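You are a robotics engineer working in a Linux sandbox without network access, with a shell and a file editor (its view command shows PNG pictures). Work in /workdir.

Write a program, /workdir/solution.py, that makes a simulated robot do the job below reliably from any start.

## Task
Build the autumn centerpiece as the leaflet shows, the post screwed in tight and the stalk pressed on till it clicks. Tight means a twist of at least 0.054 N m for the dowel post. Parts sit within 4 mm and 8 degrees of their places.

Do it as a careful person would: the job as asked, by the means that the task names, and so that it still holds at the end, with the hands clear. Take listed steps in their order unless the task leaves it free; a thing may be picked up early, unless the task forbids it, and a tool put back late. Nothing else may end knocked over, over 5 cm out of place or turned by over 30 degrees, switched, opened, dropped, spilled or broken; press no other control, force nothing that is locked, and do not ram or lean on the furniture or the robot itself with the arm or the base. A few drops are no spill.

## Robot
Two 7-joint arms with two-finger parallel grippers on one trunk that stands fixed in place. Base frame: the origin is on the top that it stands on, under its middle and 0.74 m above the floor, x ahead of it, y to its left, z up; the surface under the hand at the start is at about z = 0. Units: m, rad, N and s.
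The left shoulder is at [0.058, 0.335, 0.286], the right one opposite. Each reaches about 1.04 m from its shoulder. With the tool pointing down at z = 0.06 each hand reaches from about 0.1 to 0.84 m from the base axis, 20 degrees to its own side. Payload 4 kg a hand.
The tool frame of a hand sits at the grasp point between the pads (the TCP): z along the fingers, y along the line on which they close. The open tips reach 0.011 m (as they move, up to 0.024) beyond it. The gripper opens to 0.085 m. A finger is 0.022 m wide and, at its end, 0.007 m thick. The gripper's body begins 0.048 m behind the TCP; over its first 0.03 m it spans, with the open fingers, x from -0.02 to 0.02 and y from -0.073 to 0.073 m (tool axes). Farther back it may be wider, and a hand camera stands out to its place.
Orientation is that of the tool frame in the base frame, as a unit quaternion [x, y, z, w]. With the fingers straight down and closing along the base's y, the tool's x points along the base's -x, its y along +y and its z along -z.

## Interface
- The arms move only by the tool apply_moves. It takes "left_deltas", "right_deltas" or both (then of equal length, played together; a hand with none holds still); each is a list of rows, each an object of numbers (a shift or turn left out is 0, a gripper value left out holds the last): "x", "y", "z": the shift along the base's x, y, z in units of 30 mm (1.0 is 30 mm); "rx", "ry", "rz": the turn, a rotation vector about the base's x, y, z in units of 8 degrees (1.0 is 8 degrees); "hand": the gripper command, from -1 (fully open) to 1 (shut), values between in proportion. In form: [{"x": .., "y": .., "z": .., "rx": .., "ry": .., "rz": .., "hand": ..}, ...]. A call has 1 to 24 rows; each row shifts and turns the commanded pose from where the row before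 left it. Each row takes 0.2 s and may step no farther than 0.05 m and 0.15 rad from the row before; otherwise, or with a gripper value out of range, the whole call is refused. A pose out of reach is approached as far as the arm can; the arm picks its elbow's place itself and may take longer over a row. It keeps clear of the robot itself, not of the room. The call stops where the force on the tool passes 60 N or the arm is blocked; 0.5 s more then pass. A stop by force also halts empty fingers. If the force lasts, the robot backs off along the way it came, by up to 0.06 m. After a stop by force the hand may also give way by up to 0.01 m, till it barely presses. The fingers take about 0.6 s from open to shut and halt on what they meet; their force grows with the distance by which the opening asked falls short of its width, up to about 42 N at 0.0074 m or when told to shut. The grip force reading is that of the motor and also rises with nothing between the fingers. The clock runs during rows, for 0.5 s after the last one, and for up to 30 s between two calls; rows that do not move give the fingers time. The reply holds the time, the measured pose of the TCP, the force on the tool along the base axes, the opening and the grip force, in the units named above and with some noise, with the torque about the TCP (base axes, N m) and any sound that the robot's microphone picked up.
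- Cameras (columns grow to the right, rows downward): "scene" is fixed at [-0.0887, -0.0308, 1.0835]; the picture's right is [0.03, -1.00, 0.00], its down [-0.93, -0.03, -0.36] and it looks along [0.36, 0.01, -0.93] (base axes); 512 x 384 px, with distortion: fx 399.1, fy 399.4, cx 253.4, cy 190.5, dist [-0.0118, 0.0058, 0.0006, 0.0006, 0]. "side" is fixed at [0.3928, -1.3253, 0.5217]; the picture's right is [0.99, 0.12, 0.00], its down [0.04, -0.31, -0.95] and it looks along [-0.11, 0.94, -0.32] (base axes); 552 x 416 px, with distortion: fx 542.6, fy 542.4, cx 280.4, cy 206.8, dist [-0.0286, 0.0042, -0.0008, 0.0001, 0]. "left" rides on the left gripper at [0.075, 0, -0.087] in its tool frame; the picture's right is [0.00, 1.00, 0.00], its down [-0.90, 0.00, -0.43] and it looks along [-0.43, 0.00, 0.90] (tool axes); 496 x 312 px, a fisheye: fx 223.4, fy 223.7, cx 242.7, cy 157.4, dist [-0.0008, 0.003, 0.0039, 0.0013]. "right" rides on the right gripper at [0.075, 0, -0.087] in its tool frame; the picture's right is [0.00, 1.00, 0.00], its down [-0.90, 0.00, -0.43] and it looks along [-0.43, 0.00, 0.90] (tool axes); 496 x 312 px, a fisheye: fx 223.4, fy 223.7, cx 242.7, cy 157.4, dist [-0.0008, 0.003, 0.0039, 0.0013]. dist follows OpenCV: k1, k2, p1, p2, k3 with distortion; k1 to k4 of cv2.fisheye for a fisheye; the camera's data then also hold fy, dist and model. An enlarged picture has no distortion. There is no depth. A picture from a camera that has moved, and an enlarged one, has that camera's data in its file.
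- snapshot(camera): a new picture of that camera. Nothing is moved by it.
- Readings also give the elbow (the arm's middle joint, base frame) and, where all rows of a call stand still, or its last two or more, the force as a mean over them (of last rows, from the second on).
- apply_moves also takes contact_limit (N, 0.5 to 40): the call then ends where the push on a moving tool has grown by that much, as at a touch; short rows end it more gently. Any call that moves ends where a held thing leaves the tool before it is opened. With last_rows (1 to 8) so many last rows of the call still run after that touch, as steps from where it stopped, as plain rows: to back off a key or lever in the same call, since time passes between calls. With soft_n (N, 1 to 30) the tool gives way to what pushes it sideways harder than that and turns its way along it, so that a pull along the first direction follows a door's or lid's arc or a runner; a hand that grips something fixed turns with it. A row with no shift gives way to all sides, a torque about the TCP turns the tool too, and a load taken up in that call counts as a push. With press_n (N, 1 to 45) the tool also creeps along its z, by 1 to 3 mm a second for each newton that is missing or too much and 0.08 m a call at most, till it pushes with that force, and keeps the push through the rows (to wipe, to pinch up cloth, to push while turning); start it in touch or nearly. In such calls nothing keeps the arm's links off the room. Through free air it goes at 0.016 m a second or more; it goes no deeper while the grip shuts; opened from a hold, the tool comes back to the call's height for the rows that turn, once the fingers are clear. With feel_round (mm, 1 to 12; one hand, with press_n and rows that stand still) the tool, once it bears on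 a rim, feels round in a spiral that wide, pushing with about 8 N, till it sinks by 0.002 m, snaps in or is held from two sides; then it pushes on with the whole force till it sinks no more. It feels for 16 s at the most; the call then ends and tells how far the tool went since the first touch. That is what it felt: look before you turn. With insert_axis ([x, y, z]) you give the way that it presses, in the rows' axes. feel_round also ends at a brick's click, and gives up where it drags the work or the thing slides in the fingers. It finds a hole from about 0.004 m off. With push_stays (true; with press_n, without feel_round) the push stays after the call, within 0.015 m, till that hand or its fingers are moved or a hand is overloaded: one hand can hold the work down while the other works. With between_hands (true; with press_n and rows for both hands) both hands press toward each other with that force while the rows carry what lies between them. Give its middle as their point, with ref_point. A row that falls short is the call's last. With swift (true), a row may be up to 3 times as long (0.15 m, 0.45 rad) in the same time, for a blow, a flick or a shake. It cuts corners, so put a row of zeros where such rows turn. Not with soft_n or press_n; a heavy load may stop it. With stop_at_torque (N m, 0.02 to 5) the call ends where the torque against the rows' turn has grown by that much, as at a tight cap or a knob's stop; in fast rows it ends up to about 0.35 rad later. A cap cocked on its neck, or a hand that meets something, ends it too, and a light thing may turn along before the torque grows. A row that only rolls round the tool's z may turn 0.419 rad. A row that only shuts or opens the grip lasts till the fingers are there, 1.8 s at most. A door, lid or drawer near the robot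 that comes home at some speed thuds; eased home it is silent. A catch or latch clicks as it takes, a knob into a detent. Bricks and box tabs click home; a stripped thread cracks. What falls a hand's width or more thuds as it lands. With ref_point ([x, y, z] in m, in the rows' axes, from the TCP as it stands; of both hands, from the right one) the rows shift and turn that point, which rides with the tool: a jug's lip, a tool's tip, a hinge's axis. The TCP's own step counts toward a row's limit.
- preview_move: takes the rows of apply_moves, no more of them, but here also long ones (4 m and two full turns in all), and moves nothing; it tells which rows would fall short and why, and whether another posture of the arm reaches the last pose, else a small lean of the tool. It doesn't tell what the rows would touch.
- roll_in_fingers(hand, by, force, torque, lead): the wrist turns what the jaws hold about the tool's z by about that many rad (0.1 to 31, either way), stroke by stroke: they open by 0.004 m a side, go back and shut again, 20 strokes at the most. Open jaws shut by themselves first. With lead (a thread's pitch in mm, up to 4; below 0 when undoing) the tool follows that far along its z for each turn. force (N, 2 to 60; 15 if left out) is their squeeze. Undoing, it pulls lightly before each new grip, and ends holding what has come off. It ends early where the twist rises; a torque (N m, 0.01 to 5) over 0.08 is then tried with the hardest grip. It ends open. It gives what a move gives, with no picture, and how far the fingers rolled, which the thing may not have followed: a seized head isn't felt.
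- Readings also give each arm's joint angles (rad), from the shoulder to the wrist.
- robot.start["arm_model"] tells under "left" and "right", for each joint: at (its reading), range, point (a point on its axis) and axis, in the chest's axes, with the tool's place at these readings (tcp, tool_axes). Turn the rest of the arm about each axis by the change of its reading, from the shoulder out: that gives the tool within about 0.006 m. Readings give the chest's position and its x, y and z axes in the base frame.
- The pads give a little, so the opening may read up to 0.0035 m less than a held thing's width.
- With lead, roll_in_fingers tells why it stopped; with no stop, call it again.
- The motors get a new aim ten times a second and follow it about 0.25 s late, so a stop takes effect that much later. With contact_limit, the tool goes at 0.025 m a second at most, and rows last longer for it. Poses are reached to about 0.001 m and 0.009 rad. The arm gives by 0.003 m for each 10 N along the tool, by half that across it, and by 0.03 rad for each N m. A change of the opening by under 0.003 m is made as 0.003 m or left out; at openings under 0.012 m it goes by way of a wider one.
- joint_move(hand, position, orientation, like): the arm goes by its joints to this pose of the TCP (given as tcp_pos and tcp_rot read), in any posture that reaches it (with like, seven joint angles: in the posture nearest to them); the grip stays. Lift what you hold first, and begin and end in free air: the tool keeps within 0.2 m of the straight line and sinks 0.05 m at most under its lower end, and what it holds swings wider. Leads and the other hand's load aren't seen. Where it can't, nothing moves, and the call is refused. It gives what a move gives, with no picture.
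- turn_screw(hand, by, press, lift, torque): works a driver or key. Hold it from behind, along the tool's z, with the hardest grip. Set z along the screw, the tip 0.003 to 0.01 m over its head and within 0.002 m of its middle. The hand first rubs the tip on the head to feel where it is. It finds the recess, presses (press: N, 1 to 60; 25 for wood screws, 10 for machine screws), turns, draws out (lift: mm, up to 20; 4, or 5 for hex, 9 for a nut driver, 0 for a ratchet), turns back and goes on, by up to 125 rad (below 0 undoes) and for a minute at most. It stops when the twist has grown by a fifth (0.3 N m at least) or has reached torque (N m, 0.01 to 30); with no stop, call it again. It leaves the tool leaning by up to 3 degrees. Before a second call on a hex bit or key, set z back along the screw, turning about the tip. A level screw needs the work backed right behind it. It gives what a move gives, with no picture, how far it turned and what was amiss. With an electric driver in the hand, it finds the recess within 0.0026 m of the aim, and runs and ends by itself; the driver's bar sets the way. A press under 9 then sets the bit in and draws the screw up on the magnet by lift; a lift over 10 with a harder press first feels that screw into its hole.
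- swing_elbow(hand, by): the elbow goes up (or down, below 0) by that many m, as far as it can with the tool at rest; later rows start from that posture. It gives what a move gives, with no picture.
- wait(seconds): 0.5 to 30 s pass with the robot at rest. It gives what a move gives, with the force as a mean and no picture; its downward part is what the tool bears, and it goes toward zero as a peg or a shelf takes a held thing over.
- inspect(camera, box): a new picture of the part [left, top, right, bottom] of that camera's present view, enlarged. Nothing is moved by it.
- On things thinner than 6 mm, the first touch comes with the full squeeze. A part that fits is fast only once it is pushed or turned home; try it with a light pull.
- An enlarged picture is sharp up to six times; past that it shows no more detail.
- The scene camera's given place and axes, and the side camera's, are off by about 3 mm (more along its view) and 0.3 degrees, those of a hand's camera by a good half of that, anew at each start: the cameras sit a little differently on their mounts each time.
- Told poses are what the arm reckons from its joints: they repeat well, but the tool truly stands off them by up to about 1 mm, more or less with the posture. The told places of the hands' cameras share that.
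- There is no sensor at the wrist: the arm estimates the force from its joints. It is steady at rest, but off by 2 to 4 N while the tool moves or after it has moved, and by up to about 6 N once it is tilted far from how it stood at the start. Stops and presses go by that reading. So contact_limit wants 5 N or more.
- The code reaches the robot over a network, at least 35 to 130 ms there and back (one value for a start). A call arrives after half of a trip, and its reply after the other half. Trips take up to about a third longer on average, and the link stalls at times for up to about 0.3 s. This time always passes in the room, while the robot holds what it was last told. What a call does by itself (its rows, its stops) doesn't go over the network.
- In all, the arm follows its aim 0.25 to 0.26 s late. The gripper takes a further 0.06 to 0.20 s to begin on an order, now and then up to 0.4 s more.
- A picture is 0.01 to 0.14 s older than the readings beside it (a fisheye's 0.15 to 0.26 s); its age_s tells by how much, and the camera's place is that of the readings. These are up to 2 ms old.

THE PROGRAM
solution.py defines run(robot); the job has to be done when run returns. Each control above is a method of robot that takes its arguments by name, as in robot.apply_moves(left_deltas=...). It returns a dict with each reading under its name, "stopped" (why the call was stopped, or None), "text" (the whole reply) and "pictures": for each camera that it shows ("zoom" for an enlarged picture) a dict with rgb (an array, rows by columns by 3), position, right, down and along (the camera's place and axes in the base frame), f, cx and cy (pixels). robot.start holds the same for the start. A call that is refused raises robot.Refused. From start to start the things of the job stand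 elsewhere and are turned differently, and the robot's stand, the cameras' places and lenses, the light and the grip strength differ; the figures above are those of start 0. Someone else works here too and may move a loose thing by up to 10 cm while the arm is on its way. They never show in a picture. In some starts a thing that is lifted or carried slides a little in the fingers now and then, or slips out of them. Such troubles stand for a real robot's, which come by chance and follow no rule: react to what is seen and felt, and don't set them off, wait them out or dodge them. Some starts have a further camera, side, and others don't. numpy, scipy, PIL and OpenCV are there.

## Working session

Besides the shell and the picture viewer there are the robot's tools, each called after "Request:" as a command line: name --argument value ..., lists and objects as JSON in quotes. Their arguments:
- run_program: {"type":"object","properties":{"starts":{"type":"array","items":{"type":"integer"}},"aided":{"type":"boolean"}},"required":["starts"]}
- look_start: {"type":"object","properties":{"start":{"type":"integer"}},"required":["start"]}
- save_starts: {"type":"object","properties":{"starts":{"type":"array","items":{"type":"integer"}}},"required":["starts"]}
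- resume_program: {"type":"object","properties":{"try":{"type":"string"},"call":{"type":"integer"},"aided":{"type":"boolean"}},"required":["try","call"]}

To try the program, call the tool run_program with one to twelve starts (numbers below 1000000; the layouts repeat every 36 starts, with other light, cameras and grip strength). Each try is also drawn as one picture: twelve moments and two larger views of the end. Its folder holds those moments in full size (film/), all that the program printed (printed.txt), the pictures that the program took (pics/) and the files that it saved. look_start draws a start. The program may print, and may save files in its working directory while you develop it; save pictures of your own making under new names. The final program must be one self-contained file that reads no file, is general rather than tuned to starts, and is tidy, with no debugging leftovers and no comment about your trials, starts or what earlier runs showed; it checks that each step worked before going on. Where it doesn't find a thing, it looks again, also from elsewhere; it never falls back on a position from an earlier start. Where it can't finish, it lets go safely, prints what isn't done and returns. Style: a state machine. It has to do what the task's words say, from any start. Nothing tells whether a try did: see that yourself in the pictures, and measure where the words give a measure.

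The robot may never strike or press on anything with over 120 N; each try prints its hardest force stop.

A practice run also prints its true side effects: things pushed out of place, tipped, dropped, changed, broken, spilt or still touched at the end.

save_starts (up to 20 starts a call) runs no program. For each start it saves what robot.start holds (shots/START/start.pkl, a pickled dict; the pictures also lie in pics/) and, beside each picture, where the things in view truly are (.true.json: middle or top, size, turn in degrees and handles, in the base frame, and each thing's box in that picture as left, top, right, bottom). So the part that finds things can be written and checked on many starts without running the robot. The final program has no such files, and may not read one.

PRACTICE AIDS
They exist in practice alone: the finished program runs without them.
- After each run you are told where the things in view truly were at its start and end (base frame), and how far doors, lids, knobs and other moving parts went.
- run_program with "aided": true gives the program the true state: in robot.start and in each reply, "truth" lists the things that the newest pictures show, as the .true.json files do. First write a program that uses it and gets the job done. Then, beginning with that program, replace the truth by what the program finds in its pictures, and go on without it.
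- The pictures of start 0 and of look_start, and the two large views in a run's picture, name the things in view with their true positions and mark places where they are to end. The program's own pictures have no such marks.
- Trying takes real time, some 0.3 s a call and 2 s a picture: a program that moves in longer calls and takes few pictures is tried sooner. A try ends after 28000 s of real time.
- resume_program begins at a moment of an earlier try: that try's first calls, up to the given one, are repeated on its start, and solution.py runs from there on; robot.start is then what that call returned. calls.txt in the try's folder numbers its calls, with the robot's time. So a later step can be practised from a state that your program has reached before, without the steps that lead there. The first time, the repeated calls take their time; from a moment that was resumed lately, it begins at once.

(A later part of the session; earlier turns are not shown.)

Request:
run_program --starts '[58,59,72,73,74,75,76,77,78,79,80,81]' --aided true

```text
start 58: the program ran to its end; ended at 1479 s after 842 calls; force stops 0; side effects: none; picture: runs/028_start58/film.png
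truly, at the start (base frame, m): centerpiece plank middle [0.319, -0.168, 0.016], turned -122.0 degrees; large wooden leaf middle [0.345, 0.091, 0.021], turned -90.0 degrees; orange wooden pumpkin middle [0.258, 0.06, 0.03], turned -90.0 degrees; small wooden leaf middle [0.347, -0.421, 0.021], turned -90.0 degrees; lilac wooden pumpkin middle [0.112, -0.46, 0.018], turned -17.0 degrees; cream wooden pumpkin middle [0.544, 0.133, 0.014], turned -96.0 degrees; candle holder middle [0.101, 0.063, 0.016], turned 166.0 degrees; dinner candle middle [0.445, 0.202, 0.063], turned -90.0 degrees; pegged pine cone middle [0.55, 0.064, 0.035], turned 123.0 degrees; candle holder middle [0.378, -0.585, 0.025], turned -36.0 degrees; dinner candle middle [0.445, -0.53, 0.063], turned -90.0 degrees; pegged pine cone middle [0.428, -0.476, 0.044], turned -74.0 degrees; red silk dahlia middle [0.255, 0.202, 0.04], turned -90.0 degrees; yellow silk dahlia middle [0.15, -0.578, 0.031], turned -149.0 degrees; pink silk dahlia middle [0.252, -0.555, 0.04], turned -90.0 degrees; dowel post middle [0.445, 0.13, 0.078], turned -90.0 degrees
truly, at the end (base frame, m): centerpiece plank middle [0.319, -0.168, 0.016], turned -122.0 degrees; large wooden leaf middle [0.332, -0.175, 0.033], turned -122.0 degrees; orange wooden pumpkin middle [0.332, -0.176, 0.057], turned 97.0 degrees; small wooden leaf middle [0.331, -0.176, 0.08], turned -124.0 degrees; lilac wooden pumpkin middle [0.331, -0.176, 0.1], turned 73.0 degrees; cream wooden pumpkin middle [0.332, -0.176, 0.132], turned -108.0 degrees; candle holder middle [0.388, -0.06, 0.037], turned -142.0 degrees; dinner candle middle [0.388, -0.06, 0.089], turned -129.0 degrees; pegged pine cone middle [0.384, -0.124, 0.048], turned 85.0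 degrees; candle holder middle [0.251, -0.276, 0.037], turned 128.0 degrees; dinner candle middle [0.251, -0.275, 0.089], turned -32.0 degrees; pegged pine cone middle [0.307, -0.246, 0.048], turned 126.0 degrees; red silk dahlia middle [0.317, -0.095, 0.046], turned -84.0 degrees; yellow silk dahlia middle [0.279, -0.143, 0.046], turned 21.0 degrees; pink silk dahlia middle [0.253, -0.197, 0.046], turned 36.0 degrees; dowel post middle [0.331, -0.176, 0.09], turned -134.0 degrees

start 59: the program ran to its end; ended at 1674 s after 924 calls; force stops 0; side effects: none; picture: runs/028_start59/film.png
truly, at the start (base frame, m): centerpiece plank middle [0.198, -0.086, 0.016], turned -86.0 degrees; large wooden leaf middle [0.295, 0.191, 0.021], turned -90.0 degrees; orange wooden pumpkin middle [0.184, 0.141, 0.03], turned 32.0 degrees; small wooden leaf middle [0.297, -0.321, 0.021], turned -90.0 degrees; lilac wooden pumpkin middle [0.2, -0.308, 0.027], turned -90.0 degrees; cream wooden pumpkin middle [0.409, 0.175, 0.023], turned 7.0 degrees; candle holder middle [0.202, 0.23, 0.025], turned -90.0 degrees; dinner candle middle [0.395, 0.302, 0.063], turned -90.0 degrees; pegged pine cone middle [0.333, 0.298, 0.044], turned 131.0 degrees; candle holder middle [0.413, -0.476, 0.025], turned -7.0 degrees; dinner candle middle [0.395, -0.43, 0.063], turned -90.0 degrees; pegged pine cone middle [0.448, -0.343, 0.035], turned -155.0 degrees; red silk dahlia middle [0.205, 0.302, 0.04], turned -90.0 degrees; yellow silk dahlia middle [0.162, -0.378, 0.04], turned 41.0 degrees; pink silk dahlia middle [0.15, -0.47, 0.031], turned 156.0 degrees; dowel post middle [0.395, 0.23, 0.078], turned -90.0 degrees
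truly, at the end (base frame, m): centerpiece plank middle [0.198, -0.086, 0.016], turned -86.0 degrees; large wooden leaf middle [0.213, -0.084, 0.033], turned -86.0 degrees; orange wooden pumpkin middle [0.213, -0.086, 0.057], turned 141.0 degrees; small wooden leaf middle [0.213, -0.084, 0.08], turned -87.0 degrees; lilac wooden pumpkin middle [0.214, -0.085, 0.1], turned -5.0 degrees; cream wooden pumpkin middle [0.214, -0.085, 0.132], turned -8.0 degrees; candle holder middle [0.191, 0.041, 0.037], turned -87.0 degrees; dinner candle middle [0.191, 0.041, 0.089], turned -147.0 degrees; pegged pine cone middle [0.226, -0.012, 0.048], turned -166.0 degrees; candle holder middle [0.207, -0.214, 0.037], turned 109.0 degrees; dinner candle middle [0.207, -0.215, 0.089], turned -4.0 degrees; pegged pine cone middle [0.234, -0.156, 0.048], turned 179.0 degrees; red silk dahlia middle [0.155, -0.029, 0.046], turned -12.0 degrees; yellow silk dahlia middle [0.152, -0.089, 0.046], turned -120.0 degrees; pink silk dahlia middle [0.162, -0.148, 0.046], turned -21.0 degrees; dowel post middle [0.213, -0.085, 0.09], turned -154.0 degrees

start 72: the program ran to its end; ended at 1326 s after 769 calls; force stops 0; side effects: none; picture: runs/028_start72/film.png
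truly, at the start (base frame, m): centerpiece plank middle [0.257, -0.006, 0.016], turned 28.0 degrees; large wooden leaf middle [0.345, 0.241, 0.021], turned -90.0 degrees; orange wooden pumpkin middle [0.107, 0.228, 0.021], turned 102.0 degrees; small wooden leaf middle [0.347, -0.271, 0.021], turned -90.0 degrees; lilac wooden pumpkin middle [0.107, -0.205, 0.018], turned -77.0 degrees; cream wooden pumpkin middle [0.505, 0.321, 0.017], turned -126.0 degrees; candle holder middle [0.252, 0.28, 0.025], turned -90.0 degrees; dinner candle middle [0.445, 0.352, 0.063], turned -90.0 degrees; pegged pine cone middle [0.39, 0.341, 0.044], turned 11.0 degrees; candle holder middle [0.33, -0.48, 0.017], turned -176.0 degrees; dinner candle middle [0.445, -0.38, 0.063], turned -90.0 degrees; pegged pine cone middle [0.472, -0.302, 0.044], turned 93.0 degrees; red silk dahlia middle [0.255, 0.352, 0.04], turned -90.0 degrees; yellow silk dahlia middle [0.237, -0.344, 0.04], turned 77.0 degrees; pink silk dahlia middle [0.098, -0.474, 0.031], turned 90.0 degrees; dowel post middle [0.445, 0.28, 0.078], turned -90.0 degrees
truly, at the end (base frame, m): centerpiece plank middle [0.256, -0.006, 0.016], turned 28.0 degrees; large wooden leaf middle [0.25, 0.007, 0.033], turned -152.0 degrees; orange wooden pumpkin middle [0.249, 0.007, 0.057], turned -162.0 degrees; small wooden leaf middle [0.249, 0.007, 0.08], turned 29.0 degrees; lilac wooden pumpkin middle [0.249, 0.007, 0.1], turned -116.0 degrees; cream wooden pumpkin middle [0.25, 0.008, 0.132], turned -146.0 degrees; candle holder middle [0.37, 0.053, 0.037], turned -47.0 degrees; dinner candle middle [0.37, 0.053, 0.089], turned -115.0 degrees; pegged pine cone middle [0.306, 0.056, 0.048], turned 47.0 degrees; candle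 holder middle [0.143, -0.065, 0.037], turned 136.0 degrees; dinner candle middle [0.143, -0.065, 0.089], turned -40.0 degrees; pegged pine cone middle [0.178, -0.011, 0.048], turned 173.0 degrees; red silk dahlia middle [0.221, -0.069, 0.046], turned 155.0 degrees; yellow silk dahlia middle [0.278, -0.048, 0.046], turned 22.0 degrees; pink silk dahlia middle [0.328, -0.014, 0.046], turned 178.0 degrees; dowel post middle [0.25, 0.007, 0.09], turned -70.0 degrees

start 73: the program ran to its end; ended at 1648 s after 945 calls; force stops 0; side effects: none; picture: runs/028_start73/film.png
truly, at the start (base frame, m): centerpiece plank middle [0.35, -0.132, 0.016], turned 67.0 degrees; large wooden leaf middle [0.345, 0.141, 0.021], turned -90.0 degrees; orange wooden pumpkin middle [0.079, 0.075, 0.021], turned 15.0 degrees; small wooden leaf middle [0.347, -0.371, 0.021], turned -90.0 degrees; lilac wooden pumpkin middle [0.249, -0.384, 0.027], turned -126.0 degrees; cream wooden pumpkin middle [0.421, 0.076, 0.023], turned 103.0 degrees; candle holder middle [0.165, 0.065, 0.016], turned -168.0 degrees; dinner candle middle [0.445, 0.252, 0.063], turned -90.0 degrees; pegged pine cone middle [0.347, 0.252, 0.044], turned -90.0 degrees; candle holder middle [0.362, -0.529, 0.025], turned 125.0 degrees; dinner candle middle [0.445, -0.48, 0.063], turned -90.0 degrees; pegged pine cone middle [0.425, -0.347, 0.044], turned 110.0 degrees; red silk dahlia middle [0.255, 0.252, 0.04], turned -90.0 degrees; yellow silk dahlia middle [0.106, -0.47, 0.031], turned 157.0 degrees; pink silk dahlia middle [0.249, -0.524, 0.04], turned -66.0 degrees; dowel post middle [0.445, 0.18, 0.078], turned -90.0 degrees
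truly, at the end (base frame, m): centerpiece plank middle [0.35, -0.131, 0.016], turned 67.0 degrees; large wooden leaf middle [0.336, -0.125, 0.033], turned -113.0 degrees; orange wooden pumpkin middle [0.336, -0.126, 0.057], turned 60.0 degrees; small wooden leaf middle [0.336, -0.125, 0.08], turned -114.0 degrees; lilac wooden pumpkin middle [0.336, -0.126, 0.1], turned 0.0 degrees; cream wooden pumpkin middle [0.336, -0.126, 0.132], turned 60.0 degrees; candle holder middle [0.4, -0.013, 0.037], turned -124.0 degrees; dinner candle middle [0.3, -0.25, 0.089], turned -98.0 degrees; pegged pine cone middle [0.292, -0.185, 0.048], turned -128.0 degrees; candle holder middle [0.3, -0.249, 0.037], turned 146.0 degrees; dinner candle middle [0.4, -0.013, 0.089], turned -43.0 degrees; pegged pine cone middle [0.349, -0.052, 0.048], turned -110.0 degrees; red silk dahlia middle [0.363, -0.204, 0.046], turned 53.0 degrees; yellow silk dahlia middle [0.393, -0.15, 0.046], turned -152.0 degrees; pink silk dahlia middle [0.41, -0.092, 0.046], turned 75.0 degrees; dowel post middle [0.336, -0.126, 0.09], turned -121.0 degrees

start 74: the program ran to its end; ended at 1336 s after 780 calls; force stops 0; side effects: none; picture: runs/028_start74/film.png
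truly, at the start (base frame, m): centerpiece plank middle [0.282, 0.016, 0.016], turned -98.0 degrees; large wooden leaf middle [0.345, 0.291, 0.021], turned -90.0 degrees; orange wooden pumpkin middle [0.243, 0.243, 0.03], turned 86.0 degrees; small wooden leaf middle [0.347, -0.221, 0.021], turned -90.0 degrees; lilac wooden pumpkin middle [0.093, -0.167, 0.018], turned -104.0 degrees; cream wooden pumpkin middle [0.392, 0.38, 0.023], turned -17.0 degrees; candle holder middle [0.252, 0.33, 0.025], turned -90.0 degrees; dinner candle middle [0.445, 0.402, 0.063], turned -90.0 degrees; pegged pine cone middle [0.318, 0.408, 0.044], turned -19.0 degrees; candle holder middle [0.518, -0.37, 0.017], turned 91.0 degrees; dinner candle middle [0.445, -0.33, 0.063], turned -90.0 degrees; pegged pine cone middle [0.412, -0.264, 0.044], turned -155.0 degrees; red silk dahlia middle [0.141, 0.207, 0.031], turned 148.0 degrees; yellow silk dahlia middle [0.146, -0.387, 0.031], turned 158.0 degrees; pink silk dahlia middle [0.178, -0.281, 0.031], turned -82.0 degrees; dowel post middle [0.445, 0.33, 0.078], turned -90.0 degrees
truly, at the end (base frame, m): centerpiece plank middle [0.282, 0.017, 0.016], turned -98.0 degrees; large wooden leaf middle [0.296, 0.014, 0.033], turned 82.0 degrees; orange wooden pumpkin middle [0.297, 0.015, 0.057], turned 64.0 degrees; small wooden leaf middle [0.297, 0.016, 0.08], turned -95.0 degrees; lilac wooden pumpkin middle [0.297, 0.015, 0.1], turned -92.0 degrees; cream wooden pumpkin middle [0.297, 0.014, 0.132], turned -76.0 degrees; candle holder middle [0.3, 0.143, 0.037], turned -134.0 degrees; dinner candle middle [0.3, 0.142, 0.089], turned -150.0 degrees; pegged pine cone middle [0.323, 0.084, 0.048], turned 71.0 degrees; candle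 holder middle [0.265, -0.109, 0.037], turned 109.0 degrees; dinner candle middle [0.265, -0.109, 0.089], turned -44.0 degrees; pegged pine cone middle [0.304, -0.059, 0.048], turned -123.0 degrees; red silk dahlia middle [0.25, 0.081, 0.046], turned -100.0 degrees; yellow silk dahlia middle [0.235, 0.023, 0.046], turned -22.0 degrees; pink silk dahlia middle [0.235, -0.037, 0.046], turned -164.0 degrees; dowel post middle [0.297, 0.015, 0.09], turned -129.0 degrees

start 75: the program ran to its end; ended at 1333 s after 777 calls; force stops 0; side effects: none; picture: runs/028_start75/film.png
truly, at the start (base frame, m): centerpiece plank middle [0.305, -0.094, 0.016], turned 4.0 degrees; large wooden leaf middle [0.345, 0.191, 0.021], turned -90.0 degrees; orange wooden pumpkin middle [0.258, 0.16, 0.03], turned -90.0 degrees; small wooden leaf middle [0.347, -0.321, 0.021], turned -90.0 degrees; lilac wooden pumpkin middle [0.227, -0.298, 0.027], turned 27.0 degrees; cream wooden pumpkin middle [0.377, 0.076, 0.014], turned -75.0 degrees; candle holder middle [0.086, 0.132, 0.016], turned -153.0 degrees; dinner candle middle [0.445, 0.302, 0.063], turned -90.0 degrees; pegged pine cone middle [0.381, 0.305, 0.044], turned -27.0 degrees; candle holder middle [0.396, -0.465, 0.025], turned -16.0 degrees; dinner candle middle [0.445, -0.43, 0.063], turned -90.0 degrees; pegged pine cone middle [0.435, -0.299, 0.044], turned -12.0 degrees; red silk dahlia middle [0.255, 0.302, 0.04], turned -90.0 degrees; yellow silk dahlia middle [0.113, -0.424, 0.031], turned -71.0 degrees; pink silk dahlia middle [0.241, -0.486, 0.04], turned 100.0 degrees; dowel post middle [0.445, 0.23, 0.078], turned -90.0 degrees
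truly, at the end (base frame, m): centerpiece plank middle [0.305, -0.094, 0.016], turned 4.0 degrees; large wooden leaf middle [0.305, -0.079, 0.033], turned -176.0 degrees; orange wooden pumpkin middle [0.304, -0.079, 0.057], turned 123.0 degrees; small wooden leaf middle [0.304, -0.078, 0.08], turned -176.0 degrees; lilac wooden pumpkin middle [0.304, -0.079, 0.1], turned 14.0 degrees; cream wooden pumpkin middle [0.304, -0.079, 0.132], turned -105.0 degrees; candle holder middle [0.433, -0.086, 0.037], turned -156.0 degrees; dinner candle middle [0.433, -0.086, 0.089], turned -139.0 degrees; pegged pine cone middle [0.374, -0.057, 0.048], turned 125.0 degrees; candle holder middle [0.177, -0.102, 0.037], turned 154.0 degrees; dinner candle middle [0.178, -0.101, 0.089], turned 26.0 degrees; pegged pine cone middle [0.231, -0.066, 0.048], turned 45.0 degrees; red silk dahlia middle [0.247, -0.138, 0.046], turned 116.0 degrees; yellow silk dahlia middle [0.308, -0.141, 0.046], turned -82.0 degrees; pink silk dahlia middle [0.368, -0.13, 0.046], turned 157.0 degrees; dowel post middle [0.304, -0.079, 0.09], turned -120.0 degrees

start 76: the program ran to its end; ended at 1887 s after 1073 calls; force stops 0; side effects: none; picture: runs/028_start76/film.png
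truly, at the start (base frame, m): centerpiece plank middle [0.226, -0.03, 0.016], turned -94.0 degrees; large wooden leaf middle [0.295, 0.241, 0.021], turned -90.0 degrees; orange wooden pumpkin middle [0.126, 0.196, 0.021], turned -119.0 degrees; small wooden leaf middle [0.297, -0.271, 0.021], turned -90.0 degrees; lilac wooden pumpkin middle [0.053, -0.218, 0.018], turned -72.0 degrees; cream wooden pumpkin middle [0.434, 0.228, 0.023], turned 116.0 degrees; candle holder middle [0.031, 0.168, 0.016], turned -89.0 degrees; dinner candle middle [0.395, 0.352, 0.063], turned -90.0 degrees; pegged pine cone middle [0.282, 0.384, 0.044], turned -91.0 degrees; candle holder middle [0.241, -0.272, 0.025], turned 96.0 degrees; dinner candle middle [0.395, -0.38, 0.063], turned -90.0 degrees; pegged pine cone middle [0.404, -0.317, 0.044], turned 62.0 degrees; red silk dahlia middle [0.209, 0.329, 0.04], turned -42.0 degrees; yellow silk dahlia middle [0.062, -0.478, 0.031], turned -49.0 degrees; pink silk dahlia middle [0.199, -0.432, 0.04], turned 4.0 degrees; dowel post middle [0.395, 0.28, 0.078], turned -90.0 degrees
truly, at the end (base frame, m): centerpiece plank middle [0.226, -0.03, 0.016], turned -94.0 degrees; large wooden leaf middle [0.241, -0.029, 0.033], turned -95.0 degrees; orange wooden pumpkin middle [0.241, -0.032, 0.057], turned -179.0 degrees; small wooden leaf middle [0.241, -0.031, 0.08], turned 86.0 degrees; lilac wooden pumpkin middle [0.24, -0.031, 0.1], turned -71.0 degrees; cream wooden pumpkin middle [0.241, -0.031, 0.132], turned 80.0 degrees; candle holder middle [0.235, 0.098, 0.037], turned 27.0 degrees; dinner candle middle [0.235, 0.097, 0.089], turned -154.0 degrees; pegged pine cone middle [0.253, -0.104, 0.048], turned 146.0 degrees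; candle holder middle [0.217, -0.158, 0.037], turned 65.0 degrees; dinner candle middle [0.217, -0.158, 0.089], turned 11.0 degrees; pegged pine cone middle [0.263, 0.04, 0.048], turned 26.0 degrees; red silk dahlia middle [0.19, 0.032, 0.046], turned 6.0 degrees; yellow silk dahlia middle [0.179, -0.026, 0.046], turned 178.0 degrees; pink silk dahlia middle [0.182, -0.087, 0.046], turned -123.0 degrees; dowel post middle [0.241, -0.031, 0.09], turned -149.0 degrees

start 77: the program ran to its end; ended at 1259 s after 749 calls; force stops 0; side effects: none; picture: runs/028_start77/film.png
truly, at the start (base frame, m): centerpiece plank middle [0.275, -0.075, 0.016], turned -90.0 degrees; large wooden leaf middle [0.345, 0.191, 0.021], turned -90.0 degrees; orange wooden pumpkin middle [0.119, 0.135, 0.021], turned 85.0 degrees; small wooden leaf middle [0.347, -0.321, 0.021], turned -90.0 degrees; lilac wooden pumpkin middle [0.149, -0.262, 0.018], turned 141.0 degrees; cream wooden pumpkin middle [0.431, 0.183, 0.023], turned 85.0 degrees; candle holder middle [0.247, 0.108, 0.02], turned 174.0 degrees; dinner candle middle [0.445, 0.302, 0.063], turned -90.0 degrees; pegged pine cone middle [0.347, 0.302, 0.044], turned -90.0 degrees; candle holder middle [0.521, -0.401, 0.017], turned -88.0 degrees; dinner candle middle [0.445, -0.43, 0.063], turned -90.0 degrees; pegged pine cone middle [0.26, -0.279, 0.044], turned -19.0 degrees; red silk dahlia middle [0.255, 0.302, 0.04], turned -90.0 degrees; yellow silk dahlia middle [0.18, -0.37, 0.031], turned -112.0 degrees; pink silk dahlia middle [0.134, -0.465, 0.031], turned -16.0 degrees; dowel post middle [0.445, 0.23, 0.078], turned -90.0 degrees
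truly, at the end (base frame, m): centerpiece plank middle [0.275, -0.075, 0.016], turned -90.0 degrees; large wooden leaf middle [0.29, -0.075, 0.033], turned -90.0 degrees; orange wooden pumpkin middle [0.29, -0.076, 0.057], turned -125.0 degrees; small wooden leaf middle [0.291, -0.075, 0.08], turned -90.0 degrees; lilac wooden pumpkin middle [0.29, -0.075, 0.1], turned -162.0 degrees; cream wooden pumpkin middle [0.29, -0.075, 0.132], turned -2.0 degrees; candle holder middle [0.275, 0.053, 0.037], turned 150.0 degrees; dinner candle middle [0.274, 0.053, 0.089], turned -127.0 degrees; pegged pine cone middle [0.307, -0.003, 0.048], turned 60.0 degrees; candle holder middle [0.275, -0.204, 0.037], turned -38.0 degrees; dinner candle middle [0.275, -0.204, 0.089], turned -22.0 degrees; pegged pine cone middle [0.307, -0.148, 0.048], turned -135.0 degrees; red silk dahlia middle [0.235, -0.016, 0.046], turned 0.0 degrees; yellow silk dahlia middle [0.228, -0.075, 0.046], turned 68.0 degrees; pink silk dahlia middle [0.235, -0.136, 0.046], turned -9.0 degrees; dowel post middle [0.29, -0.075, 0.09], turned -127.0 degrees

start 78: the program ran to its end; ended at 1396 s after 788 calls; force stops 0; side effects: none; picture: runs/028_start78/film.png
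truly, at the start (base frame, m): centerpiece plank middle [0.309, -0.019, 0.016], turned 44.0 degrees; large wooden leaf middle [0.345, 0.241, 0.021], turned -90.0 degrees; orange wooden pumpkin middle [0.258, 0.21, 0.03], turned -90.0 degrees; small wooden leaf middle [0.347, -0.271, 0.021], turned -90.0 degrees; lilac wooden pumpkin middle [0.139, -0.261, 0.018], turned 161.0 degrees; cream wooden pumpkin middle [0.41, 0.22, 0.023], turned 15.0 degrees; candle holder middle [0.108, 0.172, 0.016], turned -8.0 degrees; dinner candle middle [0.445, 0.352, 0.063], turned -90.0 degrees; pegged pine cone middle [0.518, 0.376, 0.035], turned -1.0 degrees; candle holder middle [0.384, -0.371, 0.025], turned -100.0 degrees; dinner candle middle [0.445, -0.38, 0.063], turned -90.0 degrees; pegged pine cone middle [0.473, -0.287, 0.044], turned -130.0 degrees; red silk dahlia middle [0.255, 0.352, 0.04], turned -90.0 degrees; yellow silk dahlia middle [0.211, -0.351, 0.04], turned 18.0 degrees; pink silk dahlia middle [0.061, -0.459, 0.031], turned 136.0 degrees; dowel post middle [0.445, 0.28, 0.078], turned -90.0 degrees
truly, at the end (base frame, m): centerpiece plank middle [0.309, -0.019, 0.016], turned 44.0 degrees; large wooden leaf middle [0.298, -0.008, 0.033], turned -140.0 degrees; orange wooden pumpkin middle [0.299, -0.008, 0.057], turned -100.0 degrees; small wooden leaf middle [0.298, -0.008, 0.08], turned -137.0 degrees; lilac wooden pumpkin middle [0.298, -0.009, 0.1], turned 156.0 degrees; cream wooden pumpkin middle [0.299, -0.009, 0.132], turned -38.0 degrees; candle holder middle [0.402, 0.069, 0.037], turned 80.0 degrees; dinner candle middle [0.402, 0.069, 0.089], turned -144.0 degrees; pegged pine cone middle [0.339, 0.054, 0.048], turned -59.0 degrees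; candle holder middle [0.216, -0.107, 0.037], turned -4.0 degrees; dinner candle middle [0.216, -0.106, 0.089], turned -46.0 degrees; pegged pine cone middle [0.234, -0.045, 0.048], turned 56.0 degrees; red silk dahlia middle [0.293, -0.09, 0.046], turned 171.0 degrees; yellow silk dahlia middle [0.342, -0.054, 0.046], turned -79.0 degrees; pink silk dahlia middle [0.38, -0.007, 0.046], turned -113.0 degrees; dowel post middle [0.298, -0.008, 0.09], turned -137.0 degrees

start 79: the program ran to its end; ended at 1251 s after 723 calls; force stops 0; side effects: none; picture: runs/028_start79/film.png
truly, at the start (base frame, m): centerpiece plank middle [0.295, 0.125, 0.016], turned -154.0 degrees; large wooden leaf middle [0.345, 0.391, 0.021], turned -90.0 degrees; orange wooden pumpkin middle [0.258, 0.36, 0.03], turned -90.0 degrees; small wooden leaf middle [0.347, -0.121, 0.021], turned -90.0 degrees; lilac wooden pumpkin middle [0.105, -0.093, 0.018], turned -44.0 degrees; cream wooden pumpkin middle [0.45, 0.306, 0.017], turned 27.0 degrees; candle holder middle [0.171, 0.371, 0.016], turned -170.0 degrees; dinner candle middle [0.445, 0.502, 0.063], turned -90.0 degrees; pegged pine cone middle [0.347, 0.502, 0.044], turned -90.0 degrees; candle holder middle [0.377, -0.28, 0.025], turned -17.0 degrees; dinner candle middle [0.445, -0.23, 0.063], turned -90.0 degrees; pegged pine cone middle [0.424, -0.101, 0.044], turned -25.0 degrees; red silk dahlia middle [0.26, 0.452, 0.04], turned -21.0 degrees; yellow silk dahlia middle [0.112, -0.239, 0.031], turned 16.0 degrees; pink silk dahlia middle [0.211, -0.322, 0.031], turned 100.0 degrees; dowel post middle [0.445, 0.43, 0.078], turned -90.0 degrees
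truly, at the end (base frame, m): centerpiece plank middle [0.295, 0.125, 0.016], turned -154.0 degrees; large wooden leaf middle [0.302, 0.112, 0.033], turned -154.0 degrees; orange wooden pumpkin middle [0.301, 0.112, 0.057], turned -34.0 degrees; small wooden leaf middle [0.302, 0.112, 0.08], turned -154.0 degrees; lilac wooden pumpkin middle [0.301, 0.111, 0.1], turned -175.0 degrees; cream wooden pumpkin middle [0.302, 0.112, 0.132], turned -42.0 degrees; candle holder middle [0.41, 0.181, 0.037], turned -129.0 degrees; dinner candle middle [0.409, 0.181, 0.089], turned -131.0 degrees; pegged pine cone middle [0.373, 0.128, 0.048], turned -41.0 degrees; candle holder middle [0.18, 0.069, 0.037], turned -147.0 degrees; dinner candle middle [0.181, 0.069, 0.089], turned -56.0 degrees; pegged pine cone middle [0.244, 0.065, 0.048], turned 54.0 degrees; red silk dahlia middle [0.331, 0.187, 0.046], turned -17.0 degrees; yellow silk dahlia middle [0.274, 0.168, 0.046], turned 64.0 degrees; pink silk dahlia middle [0.223, 0.135, 0.046], turned -76.0 degrees; dowel post middle [0.301, 0.112, 0.09], turned -153.0 degrees

start 80: the program ran to its end; ended at 1689 s after 963 calls; force stops 0; side effects: none; picture: runs/028_start80/film.png
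truly, at the start (base frame, m): centerpiece plank middle [0.3, -0.07, 0.016], turned -77.0 degrees; large wooden leaf middle [0.295, 0.191, 0.021], turned -90.0 degrees; orange wooden pumpkin middle [0.208, 0.16, 0.03], turned -90.0 degrees; small wooden leaf middle [0.297, -0.321, 0.021], turned -90.0 degrees; lilac wooden pumpkin middle [0.166, -0.304, 0.027], turned -94.0 degrees; cream wooden pumpkin middle [0.42, 0.174, 0.023], turned -156.0 degrees; candle holder middle [0.202, 0.23, 0.025], turned -90.0 degrees; dinner candle middle [0.395, 0.302, 0.063], turned -90.0 degrees; pegged pine cone middle [0.326, 0.285, 0.044], turned -10.0 degrees; candle holder middle [0.295, -0.458, 0.025], turned -90.0 degrees; dinner candle middle [0.395, -0.43, 0.063], turned -90.0 degrees; pegged pine cone middle [0.443, -0.495, 0.035], turned 124.0 degrees; red silk dahlia middle [0.042, 0.132, 0.031], turned -113.0 degrees; yellow silk dahlia middle [0.137, -0.44, 0.031], turned 124.0 degrees; pink silk dahlia middle [0.202, -0.455, 0.04], turned -90.0 degrees; dowel post middle [0.395, 0.23, 0.078], turned -90.0 degrees
truly, at the end (base frame, m): centerpiece plank middle [0.3, -0.069, 0.016], turned -76.0 degrees; large wooden leaf middle [0.314, -0.067, 0.033], turned 104.0 degrees; orange wooden pumpkin middle [0.315, -0.066, 0.057], turned -152.0 degrees; small wooden leaf middle [0.314, -0.065, 0.08], turned -78.0 degrees; lilac wooden pumpkin middle [0.314, -0.065, 0.1], turned -7.0 degrees; cream wooden pumpkin middle [0.314, -0.065, 0.132], turned 172.0 degrees; candle holder middle [0.271, 0.055, 0.037], turned -85.0 degrees; dinner candle middle [0.271, 0.055, 0.089], turned -137.0 degrees; pegged pine cone middle [0.314, 0.008, 0.048], turned 152.0 degrees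; candle holder middle [0.33, -0.193, 0.037], turned -9.0 degrees; dinner candle middle [0.331, -0.193, 0.089], turned -81.0 degrees; pegged pine cone middle [0.348, -0.132, 0.048], turned 122.0 degrees; red silk dahlia middle [0.247, -0.02, 0.046], turned 28.0 degrees; yellow silk dahlia middle [0.254, -0.08, 0.046], turned -43.0 degrees; pink silk dahlia middle [0.275, -0.136, 0.046], turned -106.0 degrees; dowel post middle [0.315, -0.066, 0.09], turned -137.0 degrees

start 81: the program ran to its end; ended at 1958 s after 1081 calls; force stops 1, the hardest at 60 N; side effects: none; picture: runs/028_start81/film.png
truly, at the start (base frame, m): centerpiece plank middle [0.319, -0.185, 0.016], turned 95.0 degrees; large wooden leaf middle [0.345, 0.091, 0.021], turned -90.0 degrees; orange wooden pumpkin middle [0.2, 0.025, 0.026], turned -106.0 degrees; small wooden leaf middle [0.347, -0.421, 0.021], turned -90.0 degrees; lilac wooden pumpkin middle [0.136, -0.417, 0.018], turned 138.0 degrees; cream wooden pumpkin middle [0.415, 0.06, 0.023], turned -91.0 degrees; candle holder middle [0.252, 0.13, 0.025], turned -90.0 degrees; dinner candle middle [0.445, 0.202, 0.063], turned -90.0 degrees; pegged pine cone middle [0.342, 0.231, 0.044], turned -64.0 degrees; candle holder middle [0.36, -0.533, 0.025], turned 100.0 degrees; dinner candle middle [0.445, -0.53, 0.063], turned -90.0 degrees; pegged pine cone middle [0.461, -0.469, 0.044], turned -22.0 degrees; red silk dahlia middle [0.255, 0.202, 0.04], turned -90.0 degrees; yellow silk dahlia middle [0.063, -0.541, 0.031], turned 156.0 degrees; pink silk dahlia middle [0.158, -0.544, 0.031], turned -116.0 degrees; dowel post middle [0.445, 0.13, 0.078], turned -90.0 degrees
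truly, at the end (base frame, m): centerpiece plank middle [0.319, -0.184, 0.016], turned 95.0 degrees; large wooden leaf middle [0.304, -0.185, 0.033], turned -85.0 degrees; orange wooden pumpkin middle [0.304, -0.185, 0.057], turned -77.0 degrees; small wooden leaf middle [0.304, -0.186, 0.08], turned -78.0 degrees; lilac wooden pumpkin middle [0.304, -0.186, 0.1], turned -84.0 degrees; cream wooden pumpkin middle [0.304, -0.186, 0.132], turned -125.0 degrees; candle holder middle [0.309, -0.057, 0.037], turned 50.0 degrees; dinner candle middle [0.309, -0.057, 0.089], turned -123.0 degrees; pegged pine cone middle [0.293, -0.259, 0.048], turned -128.0 degrees; candle holder middle [0.329, -0.313, 0.037], turned 165.0 degrees; dinner candle middle [0.329, -0.313, 0.089], turned -47.0 degrees; pegged pine cone middle [0.281, -0.115, 0.048], turned -16.0 degrees; red silk dahlia middle [0.364, -0.241, 0.046], turned -25.0 degrees; yellow silk dahlia middle [0.365, -0.181, 0.046], turned -116.0 degrees; pink silk dahlia middle [0.354, -0.121, 0.046], turned 53.0 degrees; dowel post middle [0.304, -0.186, 0.09], turned -126.0 degrees
```

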